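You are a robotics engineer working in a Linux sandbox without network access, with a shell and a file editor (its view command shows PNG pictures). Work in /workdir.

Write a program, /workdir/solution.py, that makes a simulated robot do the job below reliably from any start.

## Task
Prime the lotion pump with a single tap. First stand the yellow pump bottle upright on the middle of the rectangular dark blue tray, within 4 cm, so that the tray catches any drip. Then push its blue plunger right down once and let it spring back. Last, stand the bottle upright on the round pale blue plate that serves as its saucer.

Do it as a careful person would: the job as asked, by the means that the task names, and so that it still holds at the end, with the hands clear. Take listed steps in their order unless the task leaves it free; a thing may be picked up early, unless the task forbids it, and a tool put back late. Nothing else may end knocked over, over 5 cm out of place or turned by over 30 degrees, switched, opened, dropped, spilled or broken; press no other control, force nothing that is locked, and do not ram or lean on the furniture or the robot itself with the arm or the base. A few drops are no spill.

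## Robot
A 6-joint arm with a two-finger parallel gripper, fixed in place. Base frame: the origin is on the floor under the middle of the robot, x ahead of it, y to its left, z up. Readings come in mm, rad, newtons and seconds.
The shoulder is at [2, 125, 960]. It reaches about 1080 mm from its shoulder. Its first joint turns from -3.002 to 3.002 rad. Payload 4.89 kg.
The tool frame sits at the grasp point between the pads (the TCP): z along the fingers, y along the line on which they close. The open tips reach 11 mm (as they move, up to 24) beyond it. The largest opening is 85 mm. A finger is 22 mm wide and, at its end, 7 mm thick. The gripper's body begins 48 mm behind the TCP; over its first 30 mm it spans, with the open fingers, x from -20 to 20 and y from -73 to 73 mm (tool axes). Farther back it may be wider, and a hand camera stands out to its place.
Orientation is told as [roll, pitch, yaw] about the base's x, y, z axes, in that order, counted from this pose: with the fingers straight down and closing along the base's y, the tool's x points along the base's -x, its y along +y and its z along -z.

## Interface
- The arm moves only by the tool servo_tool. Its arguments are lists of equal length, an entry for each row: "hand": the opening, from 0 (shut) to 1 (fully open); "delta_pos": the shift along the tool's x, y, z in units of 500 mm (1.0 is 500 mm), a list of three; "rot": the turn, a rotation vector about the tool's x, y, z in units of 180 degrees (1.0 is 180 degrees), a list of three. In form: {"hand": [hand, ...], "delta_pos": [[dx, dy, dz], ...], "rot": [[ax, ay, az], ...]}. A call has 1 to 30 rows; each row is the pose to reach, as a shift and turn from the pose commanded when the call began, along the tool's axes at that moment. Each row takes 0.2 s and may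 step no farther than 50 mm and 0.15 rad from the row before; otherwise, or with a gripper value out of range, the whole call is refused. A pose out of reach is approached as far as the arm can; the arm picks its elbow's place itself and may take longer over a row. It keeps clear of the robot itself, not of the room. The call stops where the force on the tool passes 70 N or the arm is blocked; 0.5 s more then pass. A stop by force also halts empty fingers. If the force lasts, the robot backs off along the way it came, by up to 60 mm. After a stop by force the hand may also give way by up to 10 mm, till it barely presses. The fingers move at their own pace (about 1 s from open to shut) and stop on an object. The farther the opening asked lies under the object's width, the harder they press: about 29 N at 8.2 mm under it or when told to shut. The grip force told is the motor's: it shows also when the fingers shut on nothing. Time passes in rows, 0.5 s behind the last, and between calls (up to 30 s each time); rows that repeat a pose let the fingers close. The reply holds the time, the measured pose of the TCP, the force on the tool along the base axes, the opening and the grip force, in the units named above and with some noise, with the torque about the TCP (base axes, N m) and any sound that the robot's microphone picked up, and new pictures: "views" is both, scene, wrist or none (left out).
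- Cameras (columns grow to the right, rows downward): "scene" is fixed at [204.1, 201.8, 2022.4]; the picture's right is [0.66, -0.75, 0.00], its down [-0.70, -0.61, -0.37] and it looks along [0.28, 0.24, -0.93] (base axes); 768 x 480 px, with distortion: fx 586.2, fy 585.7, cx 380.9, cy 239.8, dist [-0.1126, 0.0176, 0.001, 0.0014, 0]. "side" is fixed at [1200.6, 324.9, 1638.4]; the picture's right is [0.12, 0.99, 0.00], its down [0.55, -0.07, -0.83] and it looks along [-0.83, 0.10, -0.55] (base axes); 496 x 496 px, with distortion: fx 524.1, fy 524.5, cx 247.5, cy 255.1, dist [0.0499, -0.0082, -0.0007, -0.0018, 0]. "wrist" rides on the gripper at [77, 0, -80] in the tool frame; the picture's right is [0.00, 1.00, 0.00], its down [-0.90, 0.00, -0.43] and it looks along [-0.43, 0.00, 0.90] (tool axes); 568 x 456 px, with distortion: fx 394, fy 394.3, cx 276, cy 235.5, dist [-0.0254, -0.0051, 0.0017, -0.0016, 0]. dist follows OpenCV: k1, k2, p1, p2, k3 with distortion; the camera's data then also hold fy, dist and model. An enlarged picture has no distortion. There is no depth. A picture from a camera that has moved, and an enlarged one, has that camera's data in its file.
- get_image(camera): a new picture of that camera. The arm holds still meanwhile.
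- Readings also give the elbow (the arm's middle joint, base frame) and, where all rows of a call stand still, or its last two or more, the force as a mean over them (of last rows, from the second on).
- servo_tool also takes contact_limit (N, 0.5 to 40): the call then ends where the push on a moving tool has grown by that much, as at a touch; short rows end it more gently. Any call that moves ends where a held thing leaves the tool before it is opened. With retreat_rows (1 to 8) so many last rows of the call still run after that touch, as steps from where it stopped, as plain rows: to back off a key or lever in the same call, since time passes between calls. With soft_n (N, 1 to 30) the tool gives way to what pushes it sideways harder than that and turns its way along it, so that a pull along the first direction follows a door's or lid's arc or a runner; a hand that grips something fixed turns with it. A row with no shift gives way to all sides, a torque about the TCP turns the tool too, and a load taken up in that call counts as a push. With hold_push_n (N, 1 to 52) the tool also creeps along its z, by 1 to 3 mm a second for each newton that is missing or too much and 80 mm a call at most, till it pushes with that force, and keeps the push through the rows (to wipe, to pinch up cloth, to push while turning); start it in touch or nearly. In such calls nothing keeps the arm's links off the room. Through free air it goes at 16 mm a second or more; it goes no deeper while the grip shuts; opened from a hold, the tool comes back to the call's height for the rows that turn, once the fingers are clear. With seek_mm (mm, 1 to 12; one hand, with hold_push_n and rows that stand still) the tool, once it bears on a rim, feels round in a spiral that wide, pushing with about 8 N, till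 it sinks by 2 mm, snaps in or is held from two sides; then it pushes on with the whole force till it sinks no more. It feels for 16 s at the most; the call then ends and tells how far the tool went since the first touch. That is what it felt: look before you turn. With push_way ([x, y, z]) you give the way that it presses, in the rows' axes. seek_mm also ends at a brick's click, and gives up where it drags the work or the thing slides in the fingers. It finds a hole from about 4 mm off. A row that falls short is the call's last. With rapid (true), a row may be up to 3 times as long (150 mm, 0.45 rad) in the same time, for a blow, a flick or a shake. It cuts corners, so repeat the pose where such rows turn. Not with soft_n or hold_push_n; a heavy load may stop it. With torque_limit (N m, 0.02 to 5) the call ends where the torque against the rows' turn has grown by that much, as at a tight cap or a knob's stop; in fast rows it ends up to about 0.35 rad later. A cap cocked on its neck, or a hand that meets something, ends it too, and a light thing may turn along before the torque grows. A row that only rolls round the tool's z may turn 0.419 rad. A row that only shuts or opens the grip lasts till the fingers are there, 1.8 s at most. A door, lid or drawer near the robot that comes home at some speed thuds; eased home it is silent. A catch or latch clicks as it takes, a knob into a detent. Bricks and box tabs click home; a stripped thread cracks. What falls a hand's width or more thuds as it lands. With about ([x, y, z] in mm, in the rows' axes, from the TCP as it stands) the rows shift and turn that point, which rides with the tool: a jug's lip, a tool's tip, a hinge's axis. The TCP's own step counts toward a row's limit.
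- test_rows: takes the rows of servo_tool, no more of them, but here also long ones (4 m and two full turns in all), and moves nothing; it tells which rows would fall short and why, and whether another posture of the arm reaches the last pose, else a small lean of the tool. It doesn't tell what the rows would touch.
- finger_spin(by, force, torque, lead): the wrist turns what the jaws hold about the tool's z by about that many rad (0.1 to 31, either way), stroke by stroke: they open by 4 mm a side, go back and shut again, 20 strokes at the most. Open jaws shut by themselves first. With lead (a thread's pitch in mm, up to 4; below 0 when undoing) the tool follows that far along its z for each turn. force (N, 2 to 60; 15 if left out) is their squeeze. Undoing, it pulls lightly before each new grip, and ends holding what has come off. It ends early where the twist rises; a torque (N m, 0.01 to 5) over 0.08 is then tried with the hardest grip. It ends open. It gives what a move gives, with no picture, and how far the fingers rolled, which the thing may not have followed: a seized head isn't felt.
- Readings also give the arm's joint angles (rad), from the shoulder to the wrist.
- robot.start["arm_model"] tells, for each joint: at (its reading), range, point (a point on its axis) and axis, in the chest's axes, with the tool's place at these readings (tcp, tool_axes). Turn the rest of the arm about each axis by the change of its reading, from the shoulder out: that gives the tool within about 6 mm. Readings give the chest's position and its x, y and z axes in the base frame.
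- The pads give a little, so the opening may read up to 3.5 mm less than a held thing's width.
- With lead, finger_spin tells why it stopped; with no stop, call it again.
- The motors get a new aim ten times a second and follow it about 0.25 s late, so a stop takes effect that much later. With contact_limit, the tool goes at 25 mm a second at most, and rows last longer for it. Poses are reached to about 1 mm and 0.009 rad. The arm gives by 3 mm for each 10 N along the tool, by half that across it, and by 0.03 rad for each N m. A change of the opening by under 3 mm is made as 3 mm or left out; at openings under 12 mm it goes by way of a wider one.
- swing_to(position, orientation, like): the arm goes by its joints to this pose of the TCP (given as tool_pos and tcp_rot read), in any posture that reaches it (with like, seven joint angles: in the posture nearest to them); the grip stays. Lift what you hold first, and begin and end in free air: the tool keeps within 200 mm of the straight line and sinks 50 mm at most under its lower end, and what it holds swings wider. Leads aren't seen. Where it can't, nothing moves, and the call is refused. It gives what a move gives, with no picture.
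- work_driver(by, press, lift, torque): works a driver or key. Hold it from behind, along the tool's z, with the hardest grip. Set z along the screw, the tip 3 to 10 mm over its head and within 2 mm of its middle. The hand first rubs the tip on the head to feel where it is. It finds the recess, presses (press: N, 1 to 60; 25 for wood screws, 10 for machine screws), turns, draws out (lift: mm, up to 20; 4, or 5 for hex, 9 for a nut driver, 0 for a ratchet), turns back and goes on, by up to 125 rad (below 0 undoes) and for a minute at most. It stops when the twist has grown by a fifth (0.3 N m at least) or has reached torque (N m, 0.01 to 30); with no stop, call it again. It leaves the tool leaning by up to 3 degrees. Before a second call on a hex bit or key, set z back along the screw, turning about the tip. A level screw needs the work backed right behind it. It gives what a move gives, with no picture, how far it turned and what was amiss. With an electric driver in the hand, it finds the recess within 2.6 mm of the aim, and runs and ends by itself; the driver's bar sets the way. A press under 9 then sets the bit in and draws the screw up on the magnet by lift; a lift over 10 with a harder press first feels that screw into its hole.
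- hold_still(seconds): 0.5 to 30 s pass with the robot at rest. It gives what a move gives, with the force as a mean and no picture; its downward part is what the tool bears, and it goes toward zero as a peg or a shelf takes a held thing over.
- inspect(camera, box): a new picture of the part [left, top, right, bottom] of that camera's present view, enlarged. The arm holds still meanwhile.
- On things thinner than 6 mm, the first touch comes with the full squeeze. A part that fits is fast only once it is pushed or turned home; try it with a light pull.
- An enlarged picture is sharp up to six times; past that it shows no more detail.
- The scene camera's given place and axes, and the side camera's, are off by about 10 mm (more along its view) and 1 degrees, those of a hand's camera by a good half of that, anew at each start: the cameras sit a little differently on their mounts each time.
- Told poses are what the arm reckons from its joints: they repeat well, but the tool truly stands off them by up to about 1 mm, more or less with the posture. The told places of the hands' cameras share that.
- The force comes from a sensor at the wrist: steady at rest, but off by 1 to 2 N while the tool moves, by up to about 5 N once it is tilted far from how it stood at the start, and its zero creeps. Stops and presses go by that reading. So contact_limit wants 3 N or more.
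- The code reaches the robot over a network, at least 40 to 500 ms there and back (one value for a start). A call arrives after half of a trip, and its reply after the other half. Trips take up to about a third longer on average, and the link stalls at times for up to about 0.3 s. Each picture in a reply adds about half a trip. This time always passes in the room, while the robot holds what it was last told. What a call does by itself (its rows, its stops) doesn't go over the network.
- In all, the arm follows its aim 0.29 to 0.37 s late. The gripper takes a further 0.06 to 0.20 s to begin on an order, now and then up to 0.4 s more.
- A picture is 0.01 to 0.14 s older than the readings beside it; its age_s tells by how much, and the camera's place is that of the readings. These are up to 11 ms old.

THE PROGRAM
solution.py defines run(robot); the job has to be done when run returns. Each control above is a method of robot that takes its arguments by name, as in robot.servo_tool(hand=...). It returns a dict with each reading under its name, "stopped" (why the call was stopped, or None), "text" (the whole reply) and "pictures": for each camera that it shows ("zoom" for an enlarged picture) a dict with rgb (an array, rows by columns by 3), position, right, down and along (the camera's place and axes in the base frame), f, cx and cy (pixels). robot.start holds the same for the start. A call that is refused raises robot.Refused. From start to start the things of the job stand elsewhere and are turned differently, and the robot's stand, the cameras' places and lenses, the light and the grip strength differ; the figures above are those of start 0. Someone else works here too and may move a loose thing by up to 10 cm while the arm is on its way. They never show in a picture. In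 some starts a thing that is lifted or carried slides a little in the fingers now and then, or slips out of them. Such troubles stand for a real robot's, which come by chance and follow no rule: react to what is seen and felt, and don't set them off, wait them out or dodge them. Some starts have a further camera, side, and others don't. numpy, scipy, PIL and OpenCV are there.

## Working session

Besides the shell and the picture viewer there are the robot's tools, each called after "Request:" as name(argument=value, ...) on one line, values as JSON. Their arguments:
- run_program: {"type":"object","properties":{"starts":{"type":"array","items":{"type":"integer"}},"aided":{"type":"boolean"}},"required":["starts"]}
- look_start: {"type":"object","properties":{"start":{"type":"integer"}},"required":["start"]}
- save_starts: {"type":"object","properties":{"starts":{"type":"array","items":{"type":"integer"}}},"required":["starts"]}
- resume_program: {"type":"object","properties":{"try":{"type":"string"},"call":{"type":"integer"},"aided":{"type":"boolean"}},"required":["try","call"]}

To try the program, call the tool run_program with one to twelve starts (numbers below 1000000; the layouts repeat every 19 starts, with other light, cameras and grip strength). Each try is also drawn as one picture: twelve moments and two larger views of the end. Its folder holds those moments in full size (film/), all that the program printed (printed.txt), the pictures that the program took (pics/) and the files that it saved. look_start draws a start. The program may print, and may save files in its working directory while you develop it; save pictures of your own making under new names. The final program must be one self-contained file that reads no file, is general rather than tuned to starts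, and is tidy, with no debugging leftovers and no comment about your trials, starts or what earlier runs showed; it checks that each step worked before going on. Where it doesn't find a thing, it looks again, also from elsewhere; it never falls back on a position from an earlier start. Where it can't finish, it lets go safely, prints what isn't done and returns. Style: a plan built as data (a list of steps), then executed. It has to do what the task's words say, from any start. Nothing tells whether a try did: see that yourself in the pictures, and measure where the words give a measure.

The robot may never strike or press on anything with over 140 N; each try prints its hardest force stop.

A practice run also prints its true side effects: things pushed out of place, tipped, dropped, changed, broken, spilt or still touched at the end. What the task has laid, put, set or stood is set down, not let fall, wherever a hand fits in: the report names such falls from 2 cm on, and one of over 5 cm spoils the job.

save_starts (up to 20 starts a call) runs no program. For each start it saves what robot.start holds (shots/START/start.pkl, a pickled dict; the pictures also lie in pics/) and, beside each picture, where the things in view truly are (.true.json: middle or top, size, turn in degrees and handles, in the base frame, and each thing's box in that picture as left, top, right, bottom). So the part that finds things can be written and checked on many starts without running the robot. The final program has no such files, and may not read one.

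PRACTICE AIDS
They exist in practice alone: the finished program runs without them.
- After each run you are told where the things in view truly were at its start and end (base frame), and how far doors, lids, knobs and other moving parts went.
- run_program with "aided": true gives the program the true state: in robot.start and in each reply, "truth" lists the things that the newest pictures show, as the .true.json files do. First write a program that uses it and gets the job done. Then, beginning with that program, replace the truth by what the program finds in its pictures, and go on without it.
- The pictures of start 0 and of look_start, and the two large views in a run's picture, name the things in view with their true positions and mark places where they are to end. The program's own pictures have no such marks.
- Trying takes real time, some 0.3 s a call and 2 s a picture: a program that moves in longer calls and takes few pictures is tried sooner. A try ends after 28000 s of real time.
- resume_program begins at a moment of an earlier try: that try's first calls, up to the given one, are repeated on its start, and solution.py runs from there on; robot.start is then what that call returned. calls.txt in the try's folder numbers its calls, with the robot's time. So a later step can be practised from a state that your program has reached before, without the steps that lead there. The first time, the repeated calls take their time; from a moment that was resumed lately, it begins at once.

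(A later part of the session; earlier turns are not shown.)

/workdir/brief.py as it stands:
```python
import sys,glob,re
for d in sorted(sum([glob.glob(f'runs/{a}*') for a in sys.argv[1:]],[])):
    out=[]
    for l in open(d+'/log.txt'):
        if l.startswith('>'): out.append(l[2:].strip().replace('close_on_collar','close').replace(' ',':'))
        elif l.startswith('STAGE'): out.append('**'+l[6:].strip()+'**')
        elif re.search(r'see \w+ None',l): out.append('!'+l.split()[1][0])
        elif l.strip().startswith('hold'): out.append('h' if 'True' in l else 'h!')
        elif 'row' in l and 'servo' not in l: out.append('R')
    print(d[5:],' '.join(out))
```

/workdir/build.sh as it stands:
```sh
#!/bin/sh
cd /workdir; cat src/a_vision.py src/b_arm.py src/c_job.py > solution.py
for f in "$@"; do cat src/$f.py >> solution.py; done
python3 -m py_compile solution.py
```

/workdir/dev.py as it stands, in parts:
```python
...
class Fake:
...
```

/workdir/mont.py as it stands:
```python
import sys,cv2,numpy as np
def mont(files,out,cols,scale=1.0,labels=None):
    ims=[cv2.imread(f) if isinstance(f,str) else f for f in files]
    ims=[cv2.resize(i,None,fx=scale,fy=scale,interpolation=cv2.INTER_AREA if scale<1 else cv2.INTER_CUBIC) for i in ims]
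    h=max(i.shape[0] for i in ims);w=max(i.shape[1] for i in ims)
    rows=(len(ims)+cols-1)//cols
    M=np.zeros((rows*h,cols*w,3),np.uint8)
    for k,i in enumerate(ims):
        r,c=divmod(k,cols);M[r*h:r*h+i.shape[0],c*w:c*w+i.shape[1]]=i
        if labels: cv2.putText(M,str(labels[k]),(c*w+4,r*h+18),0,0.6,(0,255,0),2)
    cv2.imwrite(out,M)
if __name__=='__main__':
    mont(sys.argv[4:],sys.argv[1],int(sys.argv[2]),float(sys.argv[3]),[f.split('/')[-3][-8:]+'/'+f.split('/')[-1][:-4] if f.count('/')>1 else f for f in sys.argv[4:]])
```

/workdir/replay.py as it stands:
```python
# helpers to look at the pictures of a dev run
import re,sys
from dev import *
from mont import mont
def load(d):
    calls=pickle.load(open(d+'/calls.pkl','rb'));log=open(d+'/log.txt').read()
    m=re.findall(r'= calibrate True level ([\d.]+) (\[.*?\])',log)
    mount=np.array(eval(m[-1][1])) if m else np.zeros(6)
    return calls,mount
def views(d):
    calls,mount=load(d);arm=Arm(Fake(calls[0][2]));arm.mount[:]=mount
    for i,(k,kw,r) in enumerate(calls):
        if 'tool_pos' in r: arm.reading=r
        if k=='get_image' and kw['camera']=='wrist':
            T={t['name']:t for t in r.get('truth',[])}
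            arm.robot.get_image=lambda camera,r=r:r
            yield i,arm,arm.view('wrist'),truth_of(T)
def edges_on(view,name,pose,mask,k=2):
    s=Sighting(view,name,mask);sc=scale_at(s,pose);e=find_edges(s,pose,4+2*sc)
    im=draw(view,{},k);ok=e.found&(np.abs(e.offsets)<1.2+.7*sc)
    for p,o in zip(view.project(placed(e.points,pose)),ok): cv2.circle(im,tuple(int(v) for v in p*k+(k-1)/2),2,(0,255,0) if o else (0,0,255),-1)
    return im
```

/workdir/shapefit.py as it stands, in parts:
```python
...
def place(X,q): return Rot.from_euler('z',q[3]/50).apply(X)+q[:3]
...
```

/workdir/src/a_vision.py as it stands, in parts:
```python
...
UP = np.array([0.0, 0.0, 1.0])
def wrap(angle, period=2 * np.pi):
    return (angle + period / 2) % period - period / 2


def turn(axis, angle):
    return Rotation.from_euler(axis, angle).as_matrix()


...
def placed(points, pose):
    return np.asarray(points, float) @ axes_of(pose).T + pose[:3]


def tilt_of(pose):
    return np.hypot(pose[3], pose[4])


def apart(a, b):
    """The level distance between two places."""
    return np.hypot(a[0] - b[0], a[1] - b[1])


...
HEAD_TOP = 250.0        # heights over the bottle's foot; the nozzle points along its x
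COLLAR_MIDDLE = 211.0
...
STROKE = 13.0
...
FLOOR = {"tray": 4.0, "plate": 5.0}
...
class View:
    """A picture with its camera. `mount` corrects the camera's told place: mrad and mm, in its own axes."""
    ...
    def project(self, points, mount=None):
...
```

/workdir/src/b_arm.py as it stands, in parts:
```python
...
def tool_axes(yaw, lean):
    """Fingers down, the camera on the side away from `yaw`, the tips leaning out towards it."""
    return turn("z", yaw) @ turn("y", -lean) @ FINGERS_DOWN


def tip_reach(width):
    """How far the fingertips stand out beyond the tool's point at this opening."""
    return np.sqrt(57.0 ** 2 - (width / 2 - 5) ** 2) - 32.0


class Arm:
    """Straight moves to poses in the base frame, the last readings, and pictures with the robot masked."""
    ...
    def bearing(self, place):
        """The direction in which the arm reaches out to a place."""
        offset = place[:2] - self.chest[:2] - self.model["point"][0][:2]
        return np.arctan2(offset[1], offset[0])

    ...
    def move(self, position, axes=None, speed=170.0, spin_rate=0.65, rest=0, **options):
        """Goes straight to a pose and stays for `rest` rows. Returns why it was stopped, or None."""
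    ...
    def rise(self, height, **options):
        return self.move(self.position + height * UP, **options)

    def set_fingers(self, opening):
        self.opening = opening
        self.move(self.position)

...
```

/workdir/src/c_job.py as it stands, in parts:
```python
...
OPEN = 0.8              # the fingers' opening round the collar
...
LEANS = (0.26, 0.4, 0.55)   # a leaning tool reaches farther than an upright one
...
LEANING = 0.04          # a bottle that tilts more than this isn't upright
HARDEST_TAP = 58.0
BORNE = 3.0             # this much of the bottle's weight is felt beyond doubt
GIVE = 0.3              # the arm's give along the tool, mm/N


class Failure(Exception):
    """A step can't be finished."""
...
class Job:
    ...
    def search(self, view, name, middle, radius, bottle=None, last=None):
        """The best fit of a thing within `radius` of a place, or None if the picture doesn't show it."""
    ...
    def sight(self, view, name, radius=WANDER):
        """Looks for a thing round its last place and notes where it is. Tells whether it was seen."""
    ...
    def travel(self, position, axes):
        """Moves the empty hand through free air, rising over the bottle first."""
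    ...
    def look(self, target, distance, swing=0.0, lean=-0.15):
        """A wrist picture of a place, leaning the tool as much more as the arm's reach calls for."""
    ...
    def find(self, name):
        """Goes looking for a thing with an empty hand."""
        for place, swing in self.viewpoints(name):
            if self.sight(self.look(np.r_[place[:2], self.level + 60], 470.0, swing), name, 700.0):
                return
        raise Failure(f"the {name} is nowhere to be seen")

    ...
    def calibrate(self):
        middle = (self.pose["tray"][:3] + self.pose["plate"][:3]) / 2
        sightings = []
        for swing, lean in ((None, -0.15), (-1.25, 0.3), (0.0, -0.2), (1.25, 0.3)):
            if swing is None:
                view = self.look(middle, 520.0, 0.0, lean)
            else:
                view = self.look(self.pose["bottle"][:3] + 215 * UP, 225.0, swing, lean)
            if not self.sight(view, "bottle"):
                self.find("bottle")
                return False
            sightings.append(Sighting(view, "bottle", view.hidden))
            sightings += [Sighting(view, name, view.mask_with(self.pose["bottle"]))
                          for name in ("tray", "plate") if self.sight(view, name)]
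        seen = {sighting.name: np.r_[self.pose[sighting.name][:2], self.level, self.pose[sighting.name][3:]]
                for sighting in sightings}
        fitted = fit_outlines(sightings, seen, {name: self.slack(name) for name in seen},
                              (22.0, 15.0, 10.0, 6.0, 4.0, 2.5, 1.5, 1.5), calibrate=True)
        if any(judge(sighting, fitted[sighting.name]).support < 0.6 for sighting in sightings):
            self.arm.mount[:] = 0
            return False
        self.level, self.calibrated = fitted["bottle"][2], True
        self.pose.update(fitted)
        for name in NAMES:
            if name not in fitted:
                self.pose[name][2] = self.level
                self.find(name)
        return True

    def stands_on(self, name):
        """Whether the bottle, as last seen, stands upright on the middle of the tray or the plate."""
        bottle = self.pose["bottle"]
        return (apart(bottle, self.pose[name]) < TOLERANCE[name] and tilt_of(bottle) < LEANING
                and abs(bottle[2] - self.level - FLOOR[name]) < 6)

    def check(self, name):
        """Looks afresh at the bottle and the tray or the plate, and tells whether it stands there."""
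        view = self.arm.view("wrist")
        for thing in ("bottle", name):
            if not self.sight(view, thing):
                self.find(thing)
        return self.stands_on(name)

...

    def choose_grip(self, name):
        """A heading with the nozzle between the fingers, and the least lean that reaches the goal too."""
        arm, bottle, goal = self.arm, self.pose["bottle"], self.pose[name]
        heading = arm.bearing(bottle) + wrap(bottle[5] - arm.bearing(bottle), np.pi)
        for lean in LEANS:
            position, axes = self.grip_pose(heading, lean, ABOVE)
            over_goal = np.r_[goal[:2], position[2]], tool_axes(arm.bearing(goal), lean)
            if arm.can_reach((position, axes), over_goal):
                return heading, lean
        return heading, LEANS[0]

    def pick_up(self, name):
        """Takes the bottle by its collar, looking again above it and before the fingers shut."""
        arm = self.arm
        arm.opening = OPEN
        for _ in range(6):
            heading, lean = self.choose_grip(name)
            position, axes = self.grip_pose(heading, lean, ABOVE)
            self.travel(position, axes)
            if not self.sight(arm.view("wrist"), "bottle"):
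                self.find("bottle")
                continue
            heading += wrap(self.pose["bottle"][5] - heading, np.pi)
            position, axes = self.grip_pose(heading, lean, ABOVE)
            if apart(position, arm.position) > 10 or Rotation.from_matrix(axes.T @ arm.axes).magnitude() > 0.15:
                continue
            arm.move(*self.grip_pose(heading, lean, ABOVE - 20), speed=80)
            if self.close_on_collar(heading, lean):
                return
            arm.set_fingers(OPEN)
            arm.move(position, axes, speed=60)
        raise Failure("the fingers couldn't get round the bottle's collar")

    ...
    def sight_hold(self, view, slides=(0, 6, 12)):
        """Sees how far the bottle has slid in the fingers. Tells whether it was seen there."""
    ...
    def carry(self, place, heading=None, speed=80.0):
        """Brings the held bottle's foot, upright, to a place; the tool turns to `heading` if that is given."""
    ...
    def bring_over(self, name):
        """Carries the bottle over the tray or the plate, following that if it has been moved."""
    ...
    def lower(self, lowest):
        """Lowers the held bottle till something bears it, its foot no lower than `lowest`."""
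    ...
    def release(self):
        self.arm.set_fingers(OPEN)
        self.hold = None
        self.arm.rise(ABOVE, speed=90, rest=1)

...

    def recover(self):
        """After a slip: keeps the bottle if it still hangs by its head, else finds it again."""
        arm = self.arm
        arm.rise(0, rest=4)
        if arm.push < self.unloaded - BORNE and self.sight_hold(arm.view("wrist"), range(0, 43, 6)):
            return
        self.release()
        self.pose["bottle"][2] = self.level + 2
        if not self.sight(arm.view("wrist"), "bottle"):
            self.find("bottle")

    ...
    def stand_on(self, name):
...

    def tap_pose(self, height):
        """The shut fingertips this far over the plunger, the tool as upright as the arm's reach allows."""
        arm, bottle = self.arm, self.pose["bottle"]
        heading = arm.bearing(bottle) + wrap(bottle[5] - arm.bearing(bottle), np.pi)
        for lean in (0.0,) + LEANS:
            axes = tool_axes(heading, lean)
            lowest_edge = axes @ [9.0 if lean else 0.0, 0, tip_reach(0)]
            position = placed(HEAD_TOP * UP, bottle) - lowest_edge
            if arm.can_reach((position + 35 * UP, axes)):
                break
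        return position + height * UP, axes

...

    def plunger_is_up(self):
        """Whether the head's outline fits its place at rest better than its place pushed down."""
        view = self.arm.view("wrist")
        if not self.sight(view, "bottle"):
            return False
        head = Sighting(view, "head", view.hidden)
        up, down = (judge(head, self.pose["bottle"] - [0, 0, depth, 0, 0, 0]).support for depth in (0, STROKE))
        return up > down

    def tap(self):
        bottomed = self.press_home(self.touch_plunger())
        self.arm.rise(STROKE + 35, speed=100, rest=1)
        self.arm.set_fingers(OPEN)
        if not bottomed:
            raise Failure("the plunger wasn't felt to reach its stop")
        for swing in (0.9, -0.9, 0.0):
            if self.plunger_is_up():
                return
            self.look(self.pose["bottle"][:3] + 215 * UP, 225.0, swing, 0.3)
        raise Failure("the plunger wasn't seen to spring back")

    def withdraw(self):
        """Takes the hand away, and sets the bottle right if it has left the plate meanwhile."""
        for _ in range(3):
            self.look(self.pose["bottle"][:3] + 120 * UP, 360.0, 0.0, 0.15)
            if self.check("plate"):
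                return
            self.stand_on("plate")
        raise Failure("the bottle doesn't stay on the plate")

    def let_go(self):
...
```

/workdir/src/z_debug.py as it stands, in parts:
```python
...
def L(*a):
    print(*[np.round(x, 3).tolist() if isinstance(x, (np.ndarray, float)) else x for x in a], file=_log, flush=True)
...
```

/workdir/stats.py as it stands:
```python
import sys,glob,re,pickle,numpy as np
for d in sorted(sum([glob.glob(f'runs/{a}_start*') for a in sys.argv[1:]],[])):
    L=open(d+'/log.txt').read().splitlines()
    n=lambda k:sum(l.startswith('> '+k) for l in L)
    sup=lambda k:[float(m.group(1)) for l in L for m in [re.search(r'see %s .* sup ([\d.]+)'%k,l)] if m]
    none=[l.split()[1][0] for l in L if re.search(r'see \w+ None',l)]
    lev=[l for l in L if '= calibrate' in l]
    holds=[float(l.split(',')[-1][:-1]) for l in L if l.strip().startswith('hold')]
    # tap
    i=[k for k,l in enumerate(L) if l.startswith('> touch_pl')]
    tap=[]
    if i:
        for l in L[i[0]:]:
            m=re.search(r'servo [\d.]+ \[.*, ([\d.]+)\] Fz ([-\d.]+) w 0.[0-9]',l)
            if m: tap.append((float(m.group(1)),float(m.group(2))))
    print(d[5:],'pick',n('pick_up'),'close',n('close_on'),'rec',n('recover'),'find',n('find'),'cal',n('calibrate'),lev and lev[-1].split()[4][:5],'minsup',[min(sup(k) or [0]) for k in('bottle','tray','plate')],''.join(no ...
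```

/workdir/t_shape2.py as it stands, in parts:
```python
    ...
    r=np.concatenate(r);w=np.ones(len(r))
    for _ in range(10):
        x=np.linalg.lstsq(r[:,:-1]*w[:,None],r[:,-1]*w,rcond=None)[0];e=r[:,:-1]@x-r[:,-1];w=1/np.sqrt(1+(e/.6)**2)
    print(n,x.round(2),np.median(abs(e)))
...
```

View /workdir/v/a.png

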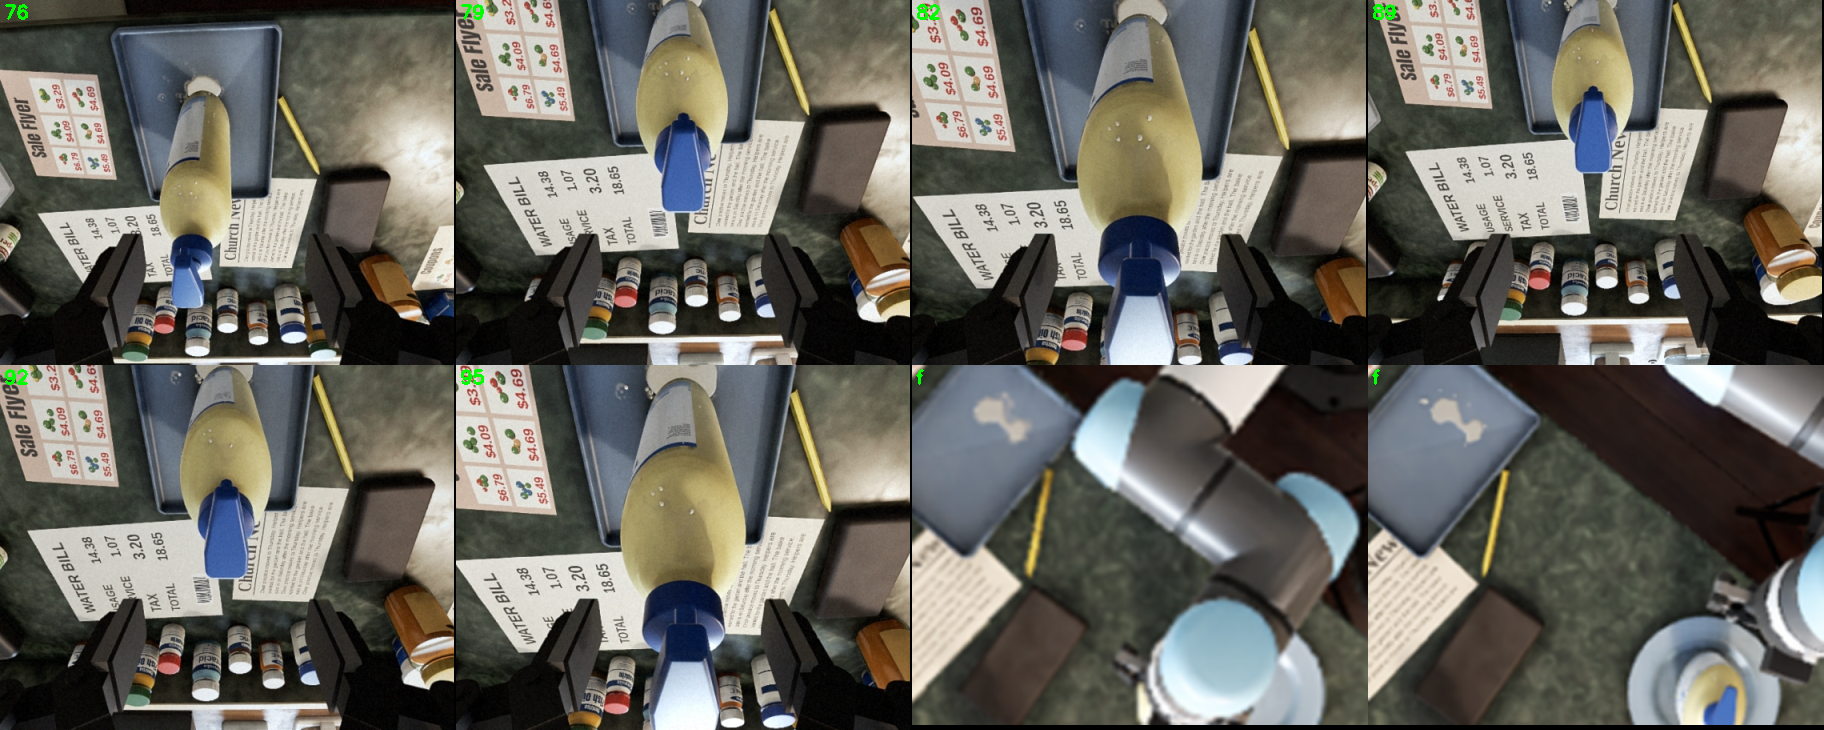

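```bash
cd /workdir; cat > t_blob.py <<'E'
from replay import *
ims=[];lab=[]
for d in sorted(sum([glob.glob(f'runs/{a}*') for a in sys.argv[1:]],[])):
    calls,_=load(d);log=open(d+'/log.txt').read()
    pic=dict(calls[0][2]['pictures']['scene']);f=sorted(glob.glob(d+'/film/*'))[-1];im=cv2.imread(f)
    im=cv2.resize(im,pic['rgb'].shape[1::-1]);v=View(pic,np.zeros(6))
    m=re.search(r'see tray \[([\d.]+) ([\d.]+) ([\d.]+)',log);c=np.array(m.groups(),float)
    u,w=np.meshgrid(np.arange(-140,140,1.),np.arange(-105,105,1.));P=np.dstack([u,w,u*0+4])@turn('z',np.pi/4).T+c
    ims.append(cv2.remap(im,v.project(P).astype('f4'),None,cv2.INTER_CUBIC));lab.append(d[-3:]+' slip'*('> recover' in log))
mont(ims,'v/blob.png',6,1.0,lab)
E
python3 t_blob.py 009 010 008_start10[0-5]
```

```text
(no output)
```

View /workdir/v/blob.png

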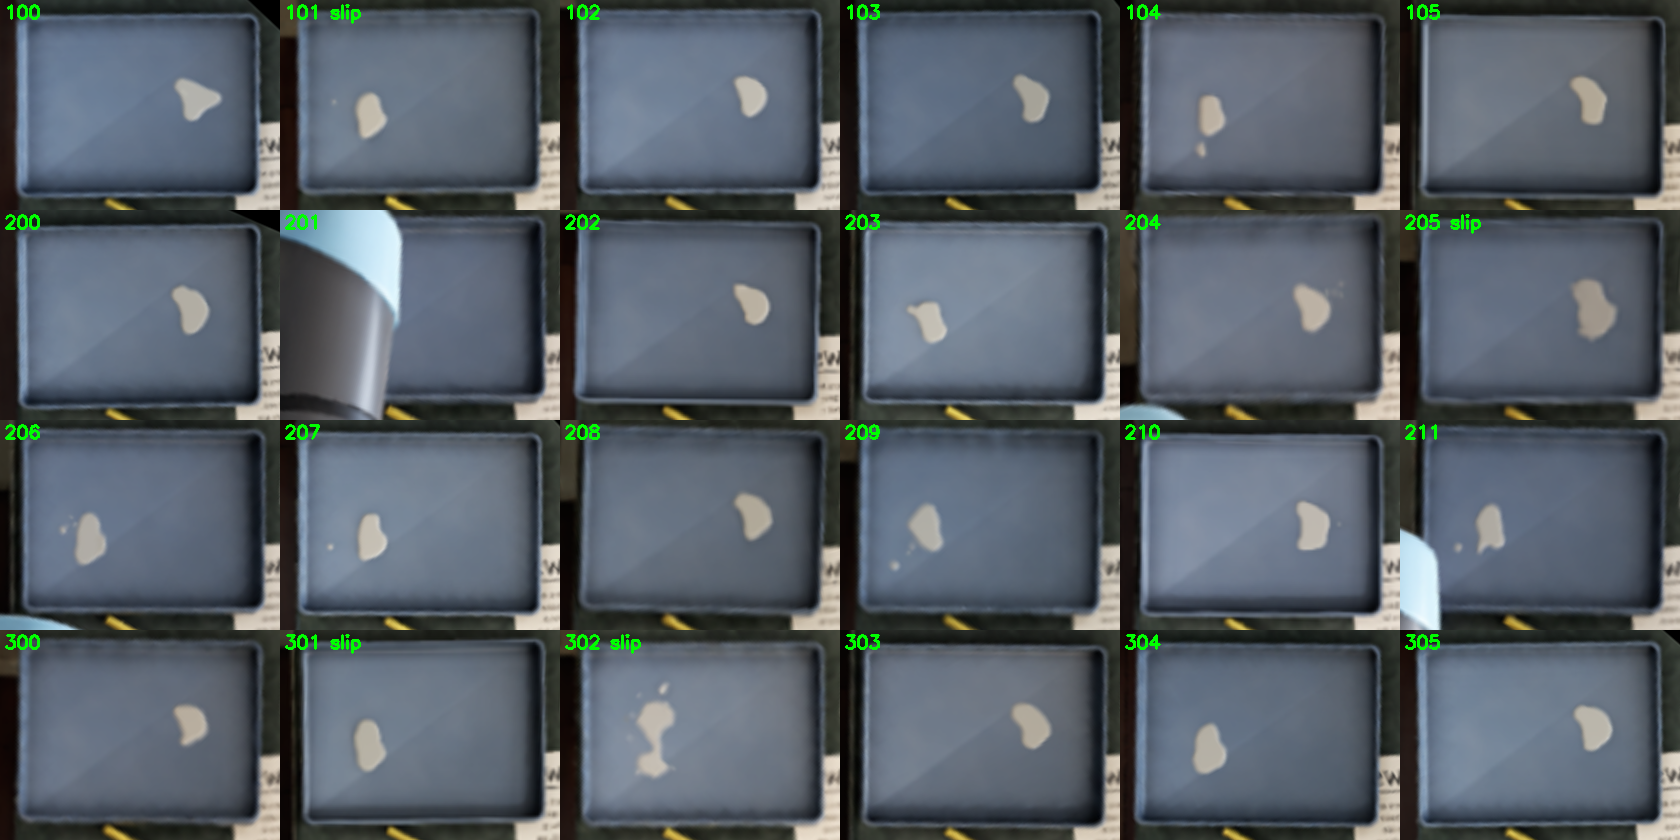

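```bash
cd /workdir; sed -i 's/        for _ in range(6):\n            try:/X/' src/c_job.py; python3 - <<'E'
p='src/c_job.py'; s=open(p).read()
s=s.replace('''        for _ in range(6):
            try:''','''        for _ in range(10):
            try:''')
open(p,'w').write(s)
E
cat > src/y_states.py <<'E'

# DEV ONLY: states made by gentle moves, to exercise the recovery code
_rng = np.random.default_rng()
_done = set()
_set_down = Job.set_down
def set_down(self, name):
    arm = self.arm
    if name == "tray" and "head" not in _done:
        _done.add("head"); L("STAGE held by the head")
        arm.set_fingers(0.6); arm.rise(22, speed=40); arm.set_fingers(0.0)
    if name == "plate" and "lean" not in _done:
        _done.add("lean"); a = _rng.uniform(0, 2 * np.pi); r = _rng.uniform(25, 50)
        L("STAGE leaning", round(r * np.cos(a)), round(r * np.sin(a)))
        self.bring_over(name)
        self.carry(self.pose["bottle"][:3] + [r * np.cos(a), r * np.sin(a), 0], speed=40)
        self.lower(self.level - 4); self.release()
        return
    return _set_down(self, name)
Job.set_down = set_down
E
./build.sh y_states z_debug
```

```text
(no output)
```

Request:
run_program(starts=[310,311,312,313,314,315], aided=true)

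```text
start 310: the program ran to its end; ended at 156 s after 114 calls; force stops 0; side effects: lotion tipped; side platex was pushed out of place; picture: runs/011_start310/film.png
truly, at the start (base frame, mm): lotion pump bottle middle [446.0, 431.0, 1021.0], turned 34.0 degrees; plastic tray inside top [667.0, 316.0, 914.0], turned -135.0 degrees; lotion pump bottle pump middle [438.0, 425.0, 1153.0], slid to -0.0 (shut 0.0, open 13.0); side plate middle [389.0, 639.0, 922.0], turned -136.0 degrees
truly, at the end (base frame, mm): lotion pump bottle middle [221.0, 661.0, 946.0], turned 93.0 degrees; plastic tray inside top [667.0, 316.0, 914.0], turned -135.0 degrees; lotion pump bottle pump middle [89.0, 646.0, 936.0], slid to -0.0 (shut 0.0, open 13.0); side plate middle [381.0, 644.0, 939.0], turned -130.0 degrees
truly, parts that move: lotion pump bottle pump slides from 0 (shut) to 13 (open) mm: -0 at the start, -0 to 13 on the way, -0 at the end; clothespin jaw turns from 0 (shut) to 12 (open) degrees: -0 at the start, -0 to -0 on the way, -0 at the end; clothespin jaw turns from 0 (shut) to 12 (open) degrees: -0 at the start, -0 to -0 on the way, -0 at the end
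The bottle has slipped.
Stopped: the bottle is nowhere to be seen. Not done: stand the bottle on the plate; take the hand clear.

start 311: the program ran to its end; ended at 135 s after 101 calls; force stops 0; side effects: none; picture: runs/011_start311/film.png
truly, at the start (base frame, mm): lotion pump bottle middle [548.0, 472.0, 1021.0], turned -109.0 degrees; plastic tray inside top [738.0, 316.0, 914.0], turned -135.0 degrees; lotion pump bottle pump middle [551.0, 481.0, 1153.0], slid to -0.0 (shut 0.0, open 13.0); side plate middle [450.0, 663.0, 922.0], turned -133.0 degrees
truly, at the end (base frame, mm): lotion pump bottle middle [450.0, 665.0, 1026.0], turned -121.0 degrees; plastic tray inside top [738.0, 316.0, 914.0], turned -135.0 degrees; lotion pump bottle pump middle [455.0, 674.0, 1158.0], slid to -0.0 (shut 0.0, open 13.0); side plate middle [450.0, 664.0, 922.0], turned -133.0 degrees; receipt middle [233.0, 757.0, 911.0], its own corners [[297.0, 799.0, 910.0], [224.0, 832.0, 910.0], [169.0, 715.0, 910.0], [242.0, 681.0, 910.0]], 100% lying open; lid middle [742.0, 757.0, 1054.0], turned -127.0 degrees
truly, parts that move: lotion pump bottle pump slides from 0 (shut) to 13 (open) mm: -0 at the start, -0 to 13 on the way, -0 at the end
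The bottle has slipped.
Done: the pump is primed and the bottle stands on the plate.

start 312: the program ran to its end; ended at 148 s after 112 calls; force stops 0; side effects: none; picture: runs/011_start312/film.png
truly, at the start (base frame, mm): lotion pump bottle middle [402.0, 441.0, 1021.0], turned 168.0 degrees; plastic tray inside top [632.0, 280.0, 914.0], turned -135.0 degrees; lotion pump bottle pump middle [412.0, 439.0, 1153.0], slid to -0.0 (shut 0.0, open 13.0); side plate middle [347.0, 650.0, 922.0], turned 46.0 degrees
truly, at the end (base frame, mm): lotion pump bottle middle [349.0, 650.0, 1026.0], turned -114.0 degrees; plastic tray inside top [632.0, 280.0, 914.0], turned -135.0 degrees; lotion pump bottle pump middle [353.0, 659.0, 1158.0], slid to -0.0 (shut 0.0, open 13.0); side plate middle [348.0, 650.0, 922.0], turned 45.0 degrees; lid middle [636.0, 721.0, 1054.0], turned -127.0 degrees; receipt middle [127.0, 721.0, 911.0], its own corners [[191.0, 763.0, 910.0], [118.0, 797.0, 910.0], [63.0, 679.0, 910.0], [136.0, 645.0, 910.0]], 100% lying open; ballpoint pen middle [246.0, 815.0, 914.0], turned -55.0 degrees
truly, parts that move: lotion pump bottle pump slides from 0 (shut) to 13 (open) mm: -0 at the start, -0 to 13 on the way, -0 at the end
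The bottle has slipped.
Done: the pump is primed and the bottle stands on the plate.

start 313: the program ran to its end; ended at 125 s after 96 calls; force stops 0; side effects: none; picture: runs/011_start313/film.png
truly, at the start (base frame, mm): lotion pump bottle middle [509.0, 446.0, 1021.0], turned -39.0 degrees; plastic tray inside top [703.0, 280.0, 914.0], turned -135.0 degrees; lotion pump bottle pump middle [501.0, 452.0, 1153.0], slid to -0.0 (shut 0.0, open 13.0); side plate middle [411.0, 617.0, 922.0], turned 139.0 degrees
truly, at the end (base frame, mm): lotion pump bottle middle [411.0, 617.0, 1026.0], turned 60.0 degrees; plastic tray inside top [703.0, 280.0, 914.0], turned -135.0 degrees; lotion pump bottle pump middle [406.0, 608.0, 1158.0], slid to -0.0 (shut 0.0, open 13.0); side plate middle [411.0, 617.0, 922.0], turned 139.0 degrees; receipt middle [198.0, 721.0, 911.0], its own corners [[262.0, 763.0, 910.0], [189.0, 797.0, 910.0], [134.0, 679.0, 910.0], [207.0, 645.0, 910.0]], 100% lying open
truly, parts that move: lotion pump bottle pump slides from 0 (shut) to 13 (open) mm: -0 at the start, -0 to 13 on the way, -0 at the end; clothespin jaw turns from 0 (shut) to 12 (open) degrees: -0 at the start, -0 to -0 on the way, -0 at the end
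The bottle has slipped.
Done: the pump is primed and the bottle stands on the plate.

start 314: the program ran to its end; ended at 161 s after 114 calls; force stops 0; side effects: lotion tipped; picture: runs/011_start314/film.png
truly, at the start (base frame, mm): lotion pump bottle middle [443.0, 525.0, 1021.0], turned -130.0 degrees; plastic tray inside top [667.0, 316.0, 914.0], turned -135.0 degrees; lotion pump bottle pump middle [450.0, 533.0, 1153.0], slid to -0.0 (shut 0.0, open 13.0); side plate middle [353.0, 665.0, 922.0], turned -135.0 degrees
truly, at the end (base frame, mm): lotion pump bottle middle [194.0, 767.0, 950.0], turned -126.0 degrees; plastic tray inside top [667.0, 316.0, 914.0], turned -135.0 degrees; lotion pump bottle pump middle [96.0, 854.0, 930.0], slid to -0.0 (shut 0.0, open 13.0); side plate middle [359.0, 676.0, 922.0], turned -125.0 degrees; receipt middle [144.0, 768.0, 910.0], its own corners [[193.0, 826.0, 910.0], [114.0, 839.0, 910.0], [94.0, 710.0, 910.0], [173.0, 698.0, 910.0]], 100% lying open
truly, parts that move: lotion pump bottle pump slides from 0 (shut) to 13 (open) mm: -0 at the start, -0 to 13 on the way, -0 at the end
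The bottle has slipped.
Stopped: the bottle is nowhere to be seen. Not done: stand the bottle on the plate; take the hand clear.

start 315: the program ran to its end; ended at 136 s after 112 calls; force stops 0; side effects: lotion tipped; side platex was pushed out of place; picture: runs/011_start315/film.png
truly, at the start (base frame, mm): lotion pump bottle middle [402.0, 463.0, 1021.0], turned 58.0 degrees; plastic tray inside top [667.0, 316.0, 914.0], turned -135.0 degrees; lotion pump bottle pump middle [397.0, 455.0, 1153.0], slid to -0.0 (shut 0.0, open 13.0); side plate middle [364.0, 680.0, 922.0], turned 129.0 degrees
truly, at the end (base frame, mm): lotion pump bottle middle [247.0, 755.0, 946.0], turned 43.0 degrees; plastic tray inside top [667.0, 316.0, 914.0], turned -135.0 degrees; lotion pump bottle pump middle [151.0, 846.0, 935.0], slid to -0.0 (shut 0.0, open 13.0); side plate middle [352.0, 683.0, 941.0], turned 123.0 degrees
truly, parts that move: lotion pump bottle pump slides from 0 (shut) to 13 (open) mm: -0 at the start, -0 to 13 on the way, -0 at the end; clothespin jaw turns from 0 (shut) to 12 (open) degrees: -0 at the start, -0 to -0 on the way, -0 at the end
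The bottle has slipped.
Stopped: the bottle is nowhere to be seen. Not done: stand the bottle on the plate; take the hand clear.
```

```bash
cd /workdir; python3 brief.py 011; for d in runs/011*; do echo $d; sed -n '/STAGE leaning/,$p' $d/log.txt | sed -n '/> release/,$p' | grep -A1 "TRUE" | grep -v "^--" | head -6; done
```

```text
011_start310 calibrate !p !t pick_up:tray close **held by the head** bring_over:tray recover h bring_over:tray h lower h release check:tray touch_plunger check:tray press_home plunger_is_up pick_up:plate close **leaning 33 9** bring_over:plate h lower release check:plate !b find:bottle R !b R R !b !b !b R !b R R !b R !b R !b R !b R !b let_go
011_start311 calibrate R !p R !t pick_up:tray close **held by the head** bring_over:tray recover h bring_over:tray h lower h release check:tray touch_plunger check:tray press_home plunger_is_up pick_up:plate close **leaning 10 24** bring_over:plate h lower release check:plate pick_up:plate close bring_over:plate h lower h release check:plate check:plate
011_start312 calibrate !t pick_up:tray close **held by the head** bring_over:tray recover h bring_over:tray h lower h release check:tray touch_plunger check:tray check:tray press_home plunger_is_up pick_up:plate close **leaning 32 -6** bring_over:plate h lower release check:plate pick_up:plate close bring_over:plate h lower h release check:plate check:plate
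011_start313 calibrate !p !t pick_up:tray close **held by the head** bring_over:tray recover h bring_over:tray h lower h release check:tray touch_plunger check:tray press_home plunger_is_up pick_up:plate close **leaning -26 -3** bring_over:plate h lower release check:plate pick_up:plate close bring_over:plate h lower h release check:plate check:plate
011_start314 calibrate !t !t pick_up:tray close **held by the head** bring_over:tray recover h bring_over:tray h lower h release check:tray touch_plunger check:tray press_home plunger_is_up pick_up:plate close **leaning 39 5** bring_over:plate h lower release check:plate !b find:bottle R !b R R !b !b !b R !b R R !b !b R !b R !b R !b let_go
011_start315 !b calibrate !t pick_up:tray close **held by the head** bring_over:tray recover h bring_over:tray h lower h release check:tray touch_plunger check:tray press_home plunger_is_up pick_up:plate close **leaning 14 -42** bring_over:plate h lower release check:plate !b find:bottle R !b R !b !b !b R !b R !b R !b R R !b R !b R !b let_go
runs/011_start310
      TRUE bottle [221.0, 661.0] 901.0 yaw -87.0 tilt 94
      see bottle None 1.0s
      TRUE bottle [221.0, 661.0] 901.0 yaw -87.0 tilt 94
      see bottle None 1.0s
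      TRUE bottle [221.0, 661.0] 901.0 yaw -87.0 tilt 94
      see bottle None 0.8s
runs/011_start311
      TRUE bottle [449.0, 679.0] 915.0 yaw 52.0 tilt 1
      see bottle [446.0 680.8 914.8 t0.0 y51] sup 0.95 sh 0.92 0.2s
      TRUE bottle [448.0, 680.0] 915.0 yaw 52.0 tilt 0
      see bottle [446.8 680.0 915.3 t0.0 y52] sup 0.90 sh 0.95 0.1s
      TRUE bottle [448.0, 680.0] 915.0 yaw 52.0 tilt 0
   #85 servo 115.8 [444.1, 676.8, 1140.0] Fz 0.0 w 68.4  
runs/011_start312
      TRUE bottle [373.0, 639.0] 915.0 yaw 66.0 tilt 0
      see bottle [373.6 638.2 916.5 t0.0 y65] sup 0.93 sh 0.92 0.2s
      TRUE bottle [373.0, 639.0] 915.0 yaw 66.0 tilt 0
      see bottle [373.5 638.3 916.5 t0.0 y67] sup 0.87 sh 0.95 0.2s
      TRUE bottle [373.0, 639.0] 915.0 yaw 66.0 tilt 0
   #94 servo 126.7 [372.1, 635.7, 1141.1] Fz -0.6 w 68.4  
runs/011_start313
      TRUE bottle [390.0, 621.0] 915.0 yaw -120.0 tilt 0
      see bottle [390.4 620.4 915.2 t0.0 y-120] sup 0.92 sh 0.96 0.2s
      TRUE bottle [390.0, 621.0] 915.0 yaw -120.0 tilt 0
      see bottle [390.2 620.2 915.1 t0.0 y-120] sup 0.92 sh 0.92 0.2s
      TRUE bottle [390.0, 621.0] 915.0 yaw -120.0 tilt 0
   #80 servo 107.1 [388.5, 617.5, 1138.8] Fz -0.4 w 68.5  
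runs/011_start314
      TRUE bottle [201.0, 767.0] 900.0 yaw 54.0 tilt 99
      see bottle None 1.0s
      TRUE bottle [194.0, 767.0] 895.0 yaw 54.0 tilt 99
      see bottle None 1.0s
      TRUE bottle [194.0, 767.0] 895.0 yaw 54.0 tilt 99
      see bottle None 0.8s
runs/011_start315
      TRUE bottle [247.0, 755.0] 900.0 yaw -137.0 tilt 95
      see bottle None 1.0s
      TRUE bottle [247.0, 755.0] 900.0 yaw -137.0 tilt 95
      see bottle None 1.0s
      TRUE bottle [247.0, 755.0] 900.0 yaw -137.0 tilt 95
      see bottle None 1.0s
```

```bash
cd /workdir; python3 - <<'E'
p='src/c_job.py'; s=open(p).read()
a=s.index('    def set_down'); b=s.index('    def recover')
s=s[:a]+'''    def set_down(self, name):
        """Lets go only once the bottle is felt to be borne and is seen to stand in its place."""
        for _ in range(4):
            self.bring_over(name)
            if self.lower(self.level + FLOOR[name] - 6):
                view = self.arm.view("wrist")
                self.sight_hold(view)
                if self.sight(view, name) and self.stands_on(name):
                    self.release()
                    return
        raise Failure(f"the bottle doesn't come to rest on the {name}")

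'''+s[b:]
s=s.replace('''raise Failure(f"the {name} is nowhere to be seen")''','''raise Failure(f"the {name} isn't to be seen standing anywhere")''')
open(p,'w').write(s)
E
cat > src/y_states.py <<'E'

# DEV ONLY: a leaning bottle made by gentle moves, to exercise the recovery code
_rng = np.random.default_rng()
_done = set()
_set_down = Job.set_down
def set_down(self, name):
    arm = self.arm
    if name == "tray" and "lean" not in _done:
        _done.add("lean"); r = _rng.uniform(76, 90)
        L("STAGE leaning", round(r))
        self.bring_over(name)
        self.carry(self.pose["bottle"][:3] - [r * .707, r * .707, 0], speed=40)
        self.lower(self.level - 4); self.release()
        return
    return _set_down(self, name)
Job.set_down = set_down
E
./build.sh y_states z_debug
```

```text
(no output)
```

Request:
run_program(starts=[320,321,322], aided=true)

```text
start 320: the program ran to its end; ended at 95 s after 73 calls; force stops 0; side effects: lotion tipped; picture: runs/012_start320/film.png
truly, at the start (base frame, mm): lotion pump bottle middle [476.0, 537.0, 1021.0], turned 64.0 degrees; plastic tray inside top [703.0, 351.0, 914.0], turned -135.0 degrees; lotion pump bottle pump middle [472.0, 529.0, 1153.0], slid to -0.0 (shut 0.0, open 13.0); side plate middle [389.0, 700.0, 922.0], turned -135.0 degrees
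truly, at the end (base frame, mm): lotion pump bottle middle [711.0, 425.0, 946.0], turned -44.0 degrees; lotion pump bottle pump middle [795.0, 528.0, 947.0], slid to -0.0 (shut 0.0, open 13.0); side plate middle [389.0, 700.0, 922.0], turned -135.0 degrees; receipt middle [198.0, 792.0, 911.0], its own corners [[262.0, 834.0, 910.0], [189.0, 868.0, 910.0], [134.0, 750.0, 910.0], [207.0, 716.0, 910.0]], 100% lying open
truly, parts that move: lotion pump bottle pump slides from 0 (shut) to 13 (open) mm: -0 at the start, -0 to -0 on the way, -0 at the end
Stopped: the bottle isn't to be seen standing anywhere. Not done: stand the bottle on the middle of the tray; push the plunger right down once and let it spring back; stand the bottle on the plate; take the hand clear.

start 321: the program ran to its end; ended at 90 s after 71 calls; force stops 0; side effects: lotion tipped; picture: runs/012_start321/film.png
truly, at the start (base frame, mm): lotion pump bottle middle [452.0, 499.0, 1021.0], turned 77.0 degrees; plastic tray inside top [703.0, 351.0, 914.0], turned -135.0 degrees; lotion pump bottle pump middle [449.0, 489.0, 1153.0], slid to -0.0 (shut 0.0, open 13.0); side plate middle [389.0, 700.0, 922.0], turned -135.0 degrees
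truly, at the end (base frame, mm): lotion pump bottle middle [732.0, 457.0, 958.0], turned -35.0 degrees; plastic tray inside top [709.0, 362.0, 913.0], turned -135.0 degrees; lotion pump bottle pump middle [798.0, 571.0, 973.0], slid to -0.0 (shut 0.0, open 13.0); side plate middle [389.0, 700.0, 922.0], turned -135.0 degrees; receipt middle [198.0, 792.0, 911.0], its own corners [[262.0, 834.0, 910.0], [189.0, 868.0, 910.0], [134.0, 750.0, 910.0], [207.0, 716.0, 910.0]], 100% lying open
truly, parts that move: lotion pump bottle pump slides from 0 (shut) to 13 (open) mm: -0 at the start, -0 to -0 on the way, -0 at the end
Stopped: the bottle isn't to be seen standing anywhere. Not done: stand the bottle on the middle of the tray; push the plunger right down once and let it spring back; stand the bottle on the plate; take the hand clear.

start 322: the program ran to its end; ended at 117 s after 69 calls; force stops 0; side effects: lotion tipped; picture: runs/012_start322/film.png
truly, at the start (base frame, mm): lotion pump bottle middle [515.0, 500.0, 1021.0], turned 146.0 degrees; plastic tray inside top [703.0, 280.0, 914.0], turned -135.0 degrees; lotion pump bottle pump middle [524.0, 495.0, 1153.0], slid to -0.0 (shut 0.0, open 13.0); side plate middle [404.0, 647.0, 922.0], turned -55.0 degrees
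truly, at the end (base frame, mm): lotion pump bottle middle [721.0, 397.0, 958.0], turned 151.0 degrees; plastic tray inside top [711.0, 296.0, 913.0], turned -135.0 degrees; lotion pump bottle pump middle [795.0, 507.0, 972.0], slid to -0.0 (shut 0.0, open 13.0); side plate middle [404.0, 647.0, 922.0], turned -55.0 degrees; receipt middle [198.0, 721.0, 911.0], its own corners [[262.0, 763.0, 910.0], [189.0, 797.0, 910.0], [134.0, 679.0, 910.0], [207.0, 645.0, 910.0]], 100% lying open; ballpoint pen middle [317.0, 815.0, 914.0], turned -55.0 degrees
truly, parts that move: lotion pump bottle pump slides from 0 (shut) to 13 (open) mm: -0 at the start, -0 to -0 on the way, -0 at the end
Stopped: the bottle isn't to be seen standing anywhere. Not done: stand the bottle on the middle of the tray; push the plunger right down once and let it spring back; stand the bottle on the plate; take the hand clear.
```

```bash
cd /workdir; python3 brief.py 012; for d in runs/012*; do echo $d; sed -n '/STAGE leaning/,$p' $d/log.txt | sed -n '/> release/,$p' | grep -A1 "TRUE" | grep -v "^--" | head -8; done
```

```text
012_start320 calibrate R R !t pick_up:tray close **leaning 88** bring_over:tray h lower release check:tray !b find:bottle !b !b !b !b !b !b R !b R R !b R R !b R R !b let_go
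012_start321 calibrate !t pick_up:tray close **leaning 87** bring_over:tray h lower release check:tray !b find:bottle !b !b !b !b !b !b R !b R R !b R R !b R R !b let_go
012_start322 calibrate !p !t pick_up:tray close **leaning 81** bring_over:tray h lower release check:tray !b find:bottle !b !b !b !b !b !b R !b R !b R !b R R !b let_go
runs/012_start320
      TRUE bottle [711.0, 425.0] 909.0 yaw 136.0 tilt 90
      see bottle None 0.9s
      TRUE bottle [711.0, 425.0] 909.0 yaw 136.0 tilt 90
      see bottle None 0.9s
      TRUE bottle [711.0, 425.0] 909.0 yaw 136.0 tilt 90
      see bottle None 0.8s
      TRUE bottle [711.0, 425.0] 909.0 yaw 136.0 tilt 90
      TRUE bottle [711.0, 425.0] 909.0 yaw 136.0 tilt 90
runs/012_start321
      TRUE bottle [732.0, 457.0] 908.0 yaw 145.0 tilt 83
      see bottle None 0.9s
      TRUE bottle [732.0, 457.0] 908.0 yaw 145.0 tilt 83
      see bottle None 0.9s
      TRUE bottle [732.0, 457.0] 908.0 yaw 145.0 tilt 83
      see bottle None 0.9s
      TRUE bottle [732.0, 457.0] 908.0 yaw 145.0 tilt 83
      TRUE bottle [732.0, 457.0] 908.0 yaw 145.0 tilt 83
runs/012_start322
      TRUE bottle [721.0, 397.0] 910.0 yaw -29.0 tilt 83
      see bottle None 1.1s
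      TRUE bottle [721.0, 397.0] 910.0 yaw -29.0 tilt 83
      see bottle None 0.9s
      TRUE bottle [721.0, 397.0] 910.0 yaw -29.0 tilt 83
      see bottle None 0.8s
      TRUE bottle [721.0, 397.0] 910.0 yaw -29.0 tilt 83
      TRUE bottle [721.0, 397.0] 910.0 yaw -29.0 tilt 83
```

```bash
cd /workdir; python3 - <<'E'
p='src/c_job.py'; s=open(p).read()
a=s.index('    def tap_pose'); b=s.index('    def plunger_is_up')
s=s[:a]+'''    def tap_pose(self):
        """The shut fingertips on the plunger, the tool as upright as the arm's reach allows."""
        arm, bottle = self.arm, self.pose["bottle"]
        plunger = np.r_[bottle[:2], self.level + FLOOR["tray"] + HEAD_TOP]
        for lean in (0.0,) + LEANS:
            axes = tool_axes(self.heading_along_nozzle(), lean)
            position = plunger - axes @ [9.0 if lean else 0.0, 0, tip_reach(0)]
            if arm.can_reach((position + OVER_PLUNGER * UP, axes)):
                break
        return position, axes

    def poise_over_plunger(self):
        """Brings the shut fingers just over the plunger, once the bottle is seen to be still on the tray.

        Returns the tool's height at the end of the stroke.
        """
        arm = self.arm
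        for _ in range(5):
            position, axes = self.tap_pose()
            arm.opening = OPEN
            self.travel(position + OVER_PLUNGER * UP, axes)
            if not self.check("tray"):
                self.stand_on("tray")
                continue
            position, axes = self.tap_pose()
            if apart(position, arm.position) < 10:
                arm.set_fingers(0.0)
                arm.move(position + 8 * UP, axes, speed=60, rest=2)
                return position[2] - STROKE
        raise Failure("the fingers couldn't be brought over the plunger")

    def press_home(self, bottom):
        """Pushes down, never easing off, till the fingers sink no farther. Tells whether that was at the stop."""
        arm, free = self.arm, self.arm.push
        while arm.push - free < HARDEST_TAP and arm.position[2] > bottom - 6:
            height = arm.position[2]
            depth = 1.4 * max(height - bottom, 0) + 3      # more than is left, since the arm gives
            if arm.rise(-depth, speed=45):
                break
            if height - arm.position[2] < depth / 4 and arm.position[2] < bottom + 5:
                return True
        return False

'''+s[b:]
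a=s.index('    def tap(self)'); b=s.index('    def withdraw')
s=s[:a]+'''    def tap(self):
        """One full stroke. It is tried again only if the fingers met nothing."""
        arm = self.arm
        for _ in range(3):
            bottom = self.poise_over_plunger()
            free = arm.push
            home = self.press_home(bottom, free)
            met = arm.push > free + 2
            arm.rise(bottom + STROKE + OVER_PLUNGER - arm.position[2], speed=100, rest=1)
            arm.set_fingers(OPEN)
            if met:
                break
        if not home:
            raise Failure("the plunger wasn't felt to reach its stop")
        for swing in (0.9, -0.9, 0.0):
            if self.plunger_is_up():
                return
            self.look(self.pose["bottle"][:3] + COLLAR_MIDDLE * UP, 225.0, swing, 0.3)
        raise Failure("the plunger wasn't seen to spring back")

'''+s[b:]
s=s.replace('''    def press_home(self, bottom):''','''    def press_home(self, bottom, free):''').replace("        arm, free = self.arm, self.arm.push\n","        arm = self.arm\n")
s=s.replace('''HARDEST_TAP = 58.0
''','''OVER_PLUNGER = 35.0     # the fingertips' height over the plunger before and after the tap
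HARDEST_TAP = 52.0
''').replace('''GIVE = 0.3              # the arm's give along the tool, mm/N
''','')
s=s.replace('''    def choose_grip(self, name):
        """A heading with the nozzle between the fingers, and the least lean that reaches the goal too."""
        arm, bottle, goal = self.arm, self.pose["bottle"], self.pose[name]
        heading = arm.bearing(bottle) + wrap(bottle[5] - arm.bearing(bottle), np.pi)
''','''    def heading_along_nozzle(self):
        """Of the two headings that keep the nozzle between the fingers, the one more away from the robot."""
        outwards = self.arm.bearing(self.pose["bottle"])
        return outwards + wrap(self.pose["bottle"][5] - outwards, np.pi)

    def choose_grip(self, name):
        """The tool's heading, and the least lean with which it reaches both the bottle and its goal."""
        arm, goal, heading = self.arm, self.pose[name], self.heading_along_nozzle()
''')
s=s.replace('self.pose["bottle"][:3] + 215 * UP','self.pose["bottle"][:3] + COLLAR_MIDDLE * UP')
open(p,'w').write(s)
p='src/z_debug.py'; s=open(p).read()
s=s.replace('touch_plunger','poise_over_plunger'); open(p,'w').write(s)
s=open('stats.py').read().replace("> touch_pl","> poise").replace("float(l.split(',')[-1][:-1])","round(float(l.split(',')[-1][:-1]))"); open('stats.py','w').write(s)
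E
cat > src/y_fallback.py <<'E'

# DEV ONLY: forces the fallback paths
_done = set()
def _once(k):
    new = k not in _done; _done.add(k); return new
_gauge, _rough, _reach, _poise = Job.gauge_level, Job.rough_places, Arm.can_reach, Job.poise_over_plunger
def gauge_level(self, view):
    return _gauge(self, view) if apart(self.arm.position, self.arm.home[0]) > 20 else False
def rough_places(self, views, names):
    p = _rough(self, views, names)
    if _once("rough"): p.pop("bottle", None); p.pop("tray", None); L("STAGE lost bottle and tray")
    return p
_least = np.random.default_rng().choice([0.3, 0.5])
def can_reach(self, *poses):
    lean = np.arccos(-poses[0][1][2, 2])
    if poses[0][0][2] < 1228 and (lean < 0.01 or len(poses) == 2 and lean < _least): return False
    return _reach(self, *poses)
def poise_over_plunger(self):
    b = _poise(self)
    if _once("miss"): L("STAGE miss", _least); self.arm.move(self.arm.position + self.arm.axes[:, 1] * 60)
    return b
Job.gauge_level, Job.rough_places, Arm.can_reach, Job.poise_over_plunger = gauge_level, rough_places, can_reach, poise_over_plunger
E
./build.sh y_fallback z_debug
cat > t_lean2.py <<'E'
from replay import *
exec(open('src/c_job.py').read())
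rng=np.random.default_rng(0)
for d in sorted(glob.glob('runs/008_*'))[:5]:
    calls,mount=load(d);job=Job(Fake(calls[0][2]));job.level=910;job.calibrated=True;out=[]
    for i,arm,v,T in views(d):
        if 'bottle' not in T or not 1190<arm.position[2]<1215: continue
        b=T['bottle'];a=rng.uniform(0,6.28);t=rng.uniform(.05,.2);R=Rotation.from_rotvec([t*np.cos(a),t*np.sin(a),0]).as_matrix()
        v.origin=b[:3]+R@(v.origin-b[:3]);v.axes=v.axes@R.T
        f=job.search(v,'bottle',b,140,None,b)
        out.append(f'{t:.2f}->'+('none' if f is None else f'{tilt_of(f.pose):.2f}/{np.linalg.norm(placed(211*UP,f.pose)-(b[:3]+R@(211*UP))):.0f}'))
    print(out)
E
python3 t_lean2.py
```

```text
['0.09->0.09/1', '0.05->0.05/1', '0.19->0.19/1', '0.16->0.16/0']
['0.19->0.18/2', '0.05->0.05/1', '0.06->0.00/3', '0.08->0.08/1', '0.13->0.13/1', '0.11->0.11/2']
['0.07->0.07/1', '0.15->0.15/1', '0.11->0.11/1', '0.20->0.19/1', '0.15->0.15/1']
['0.11->0.10/0', '0.16->0.16/0', '0.10->0.10/1', '0.18->0.17/1', '0.10->0.11/1']
['0.10->0.09/1', '0.10->none', '0.18->0.18/1', '0.14->none', '0.17->none']
```

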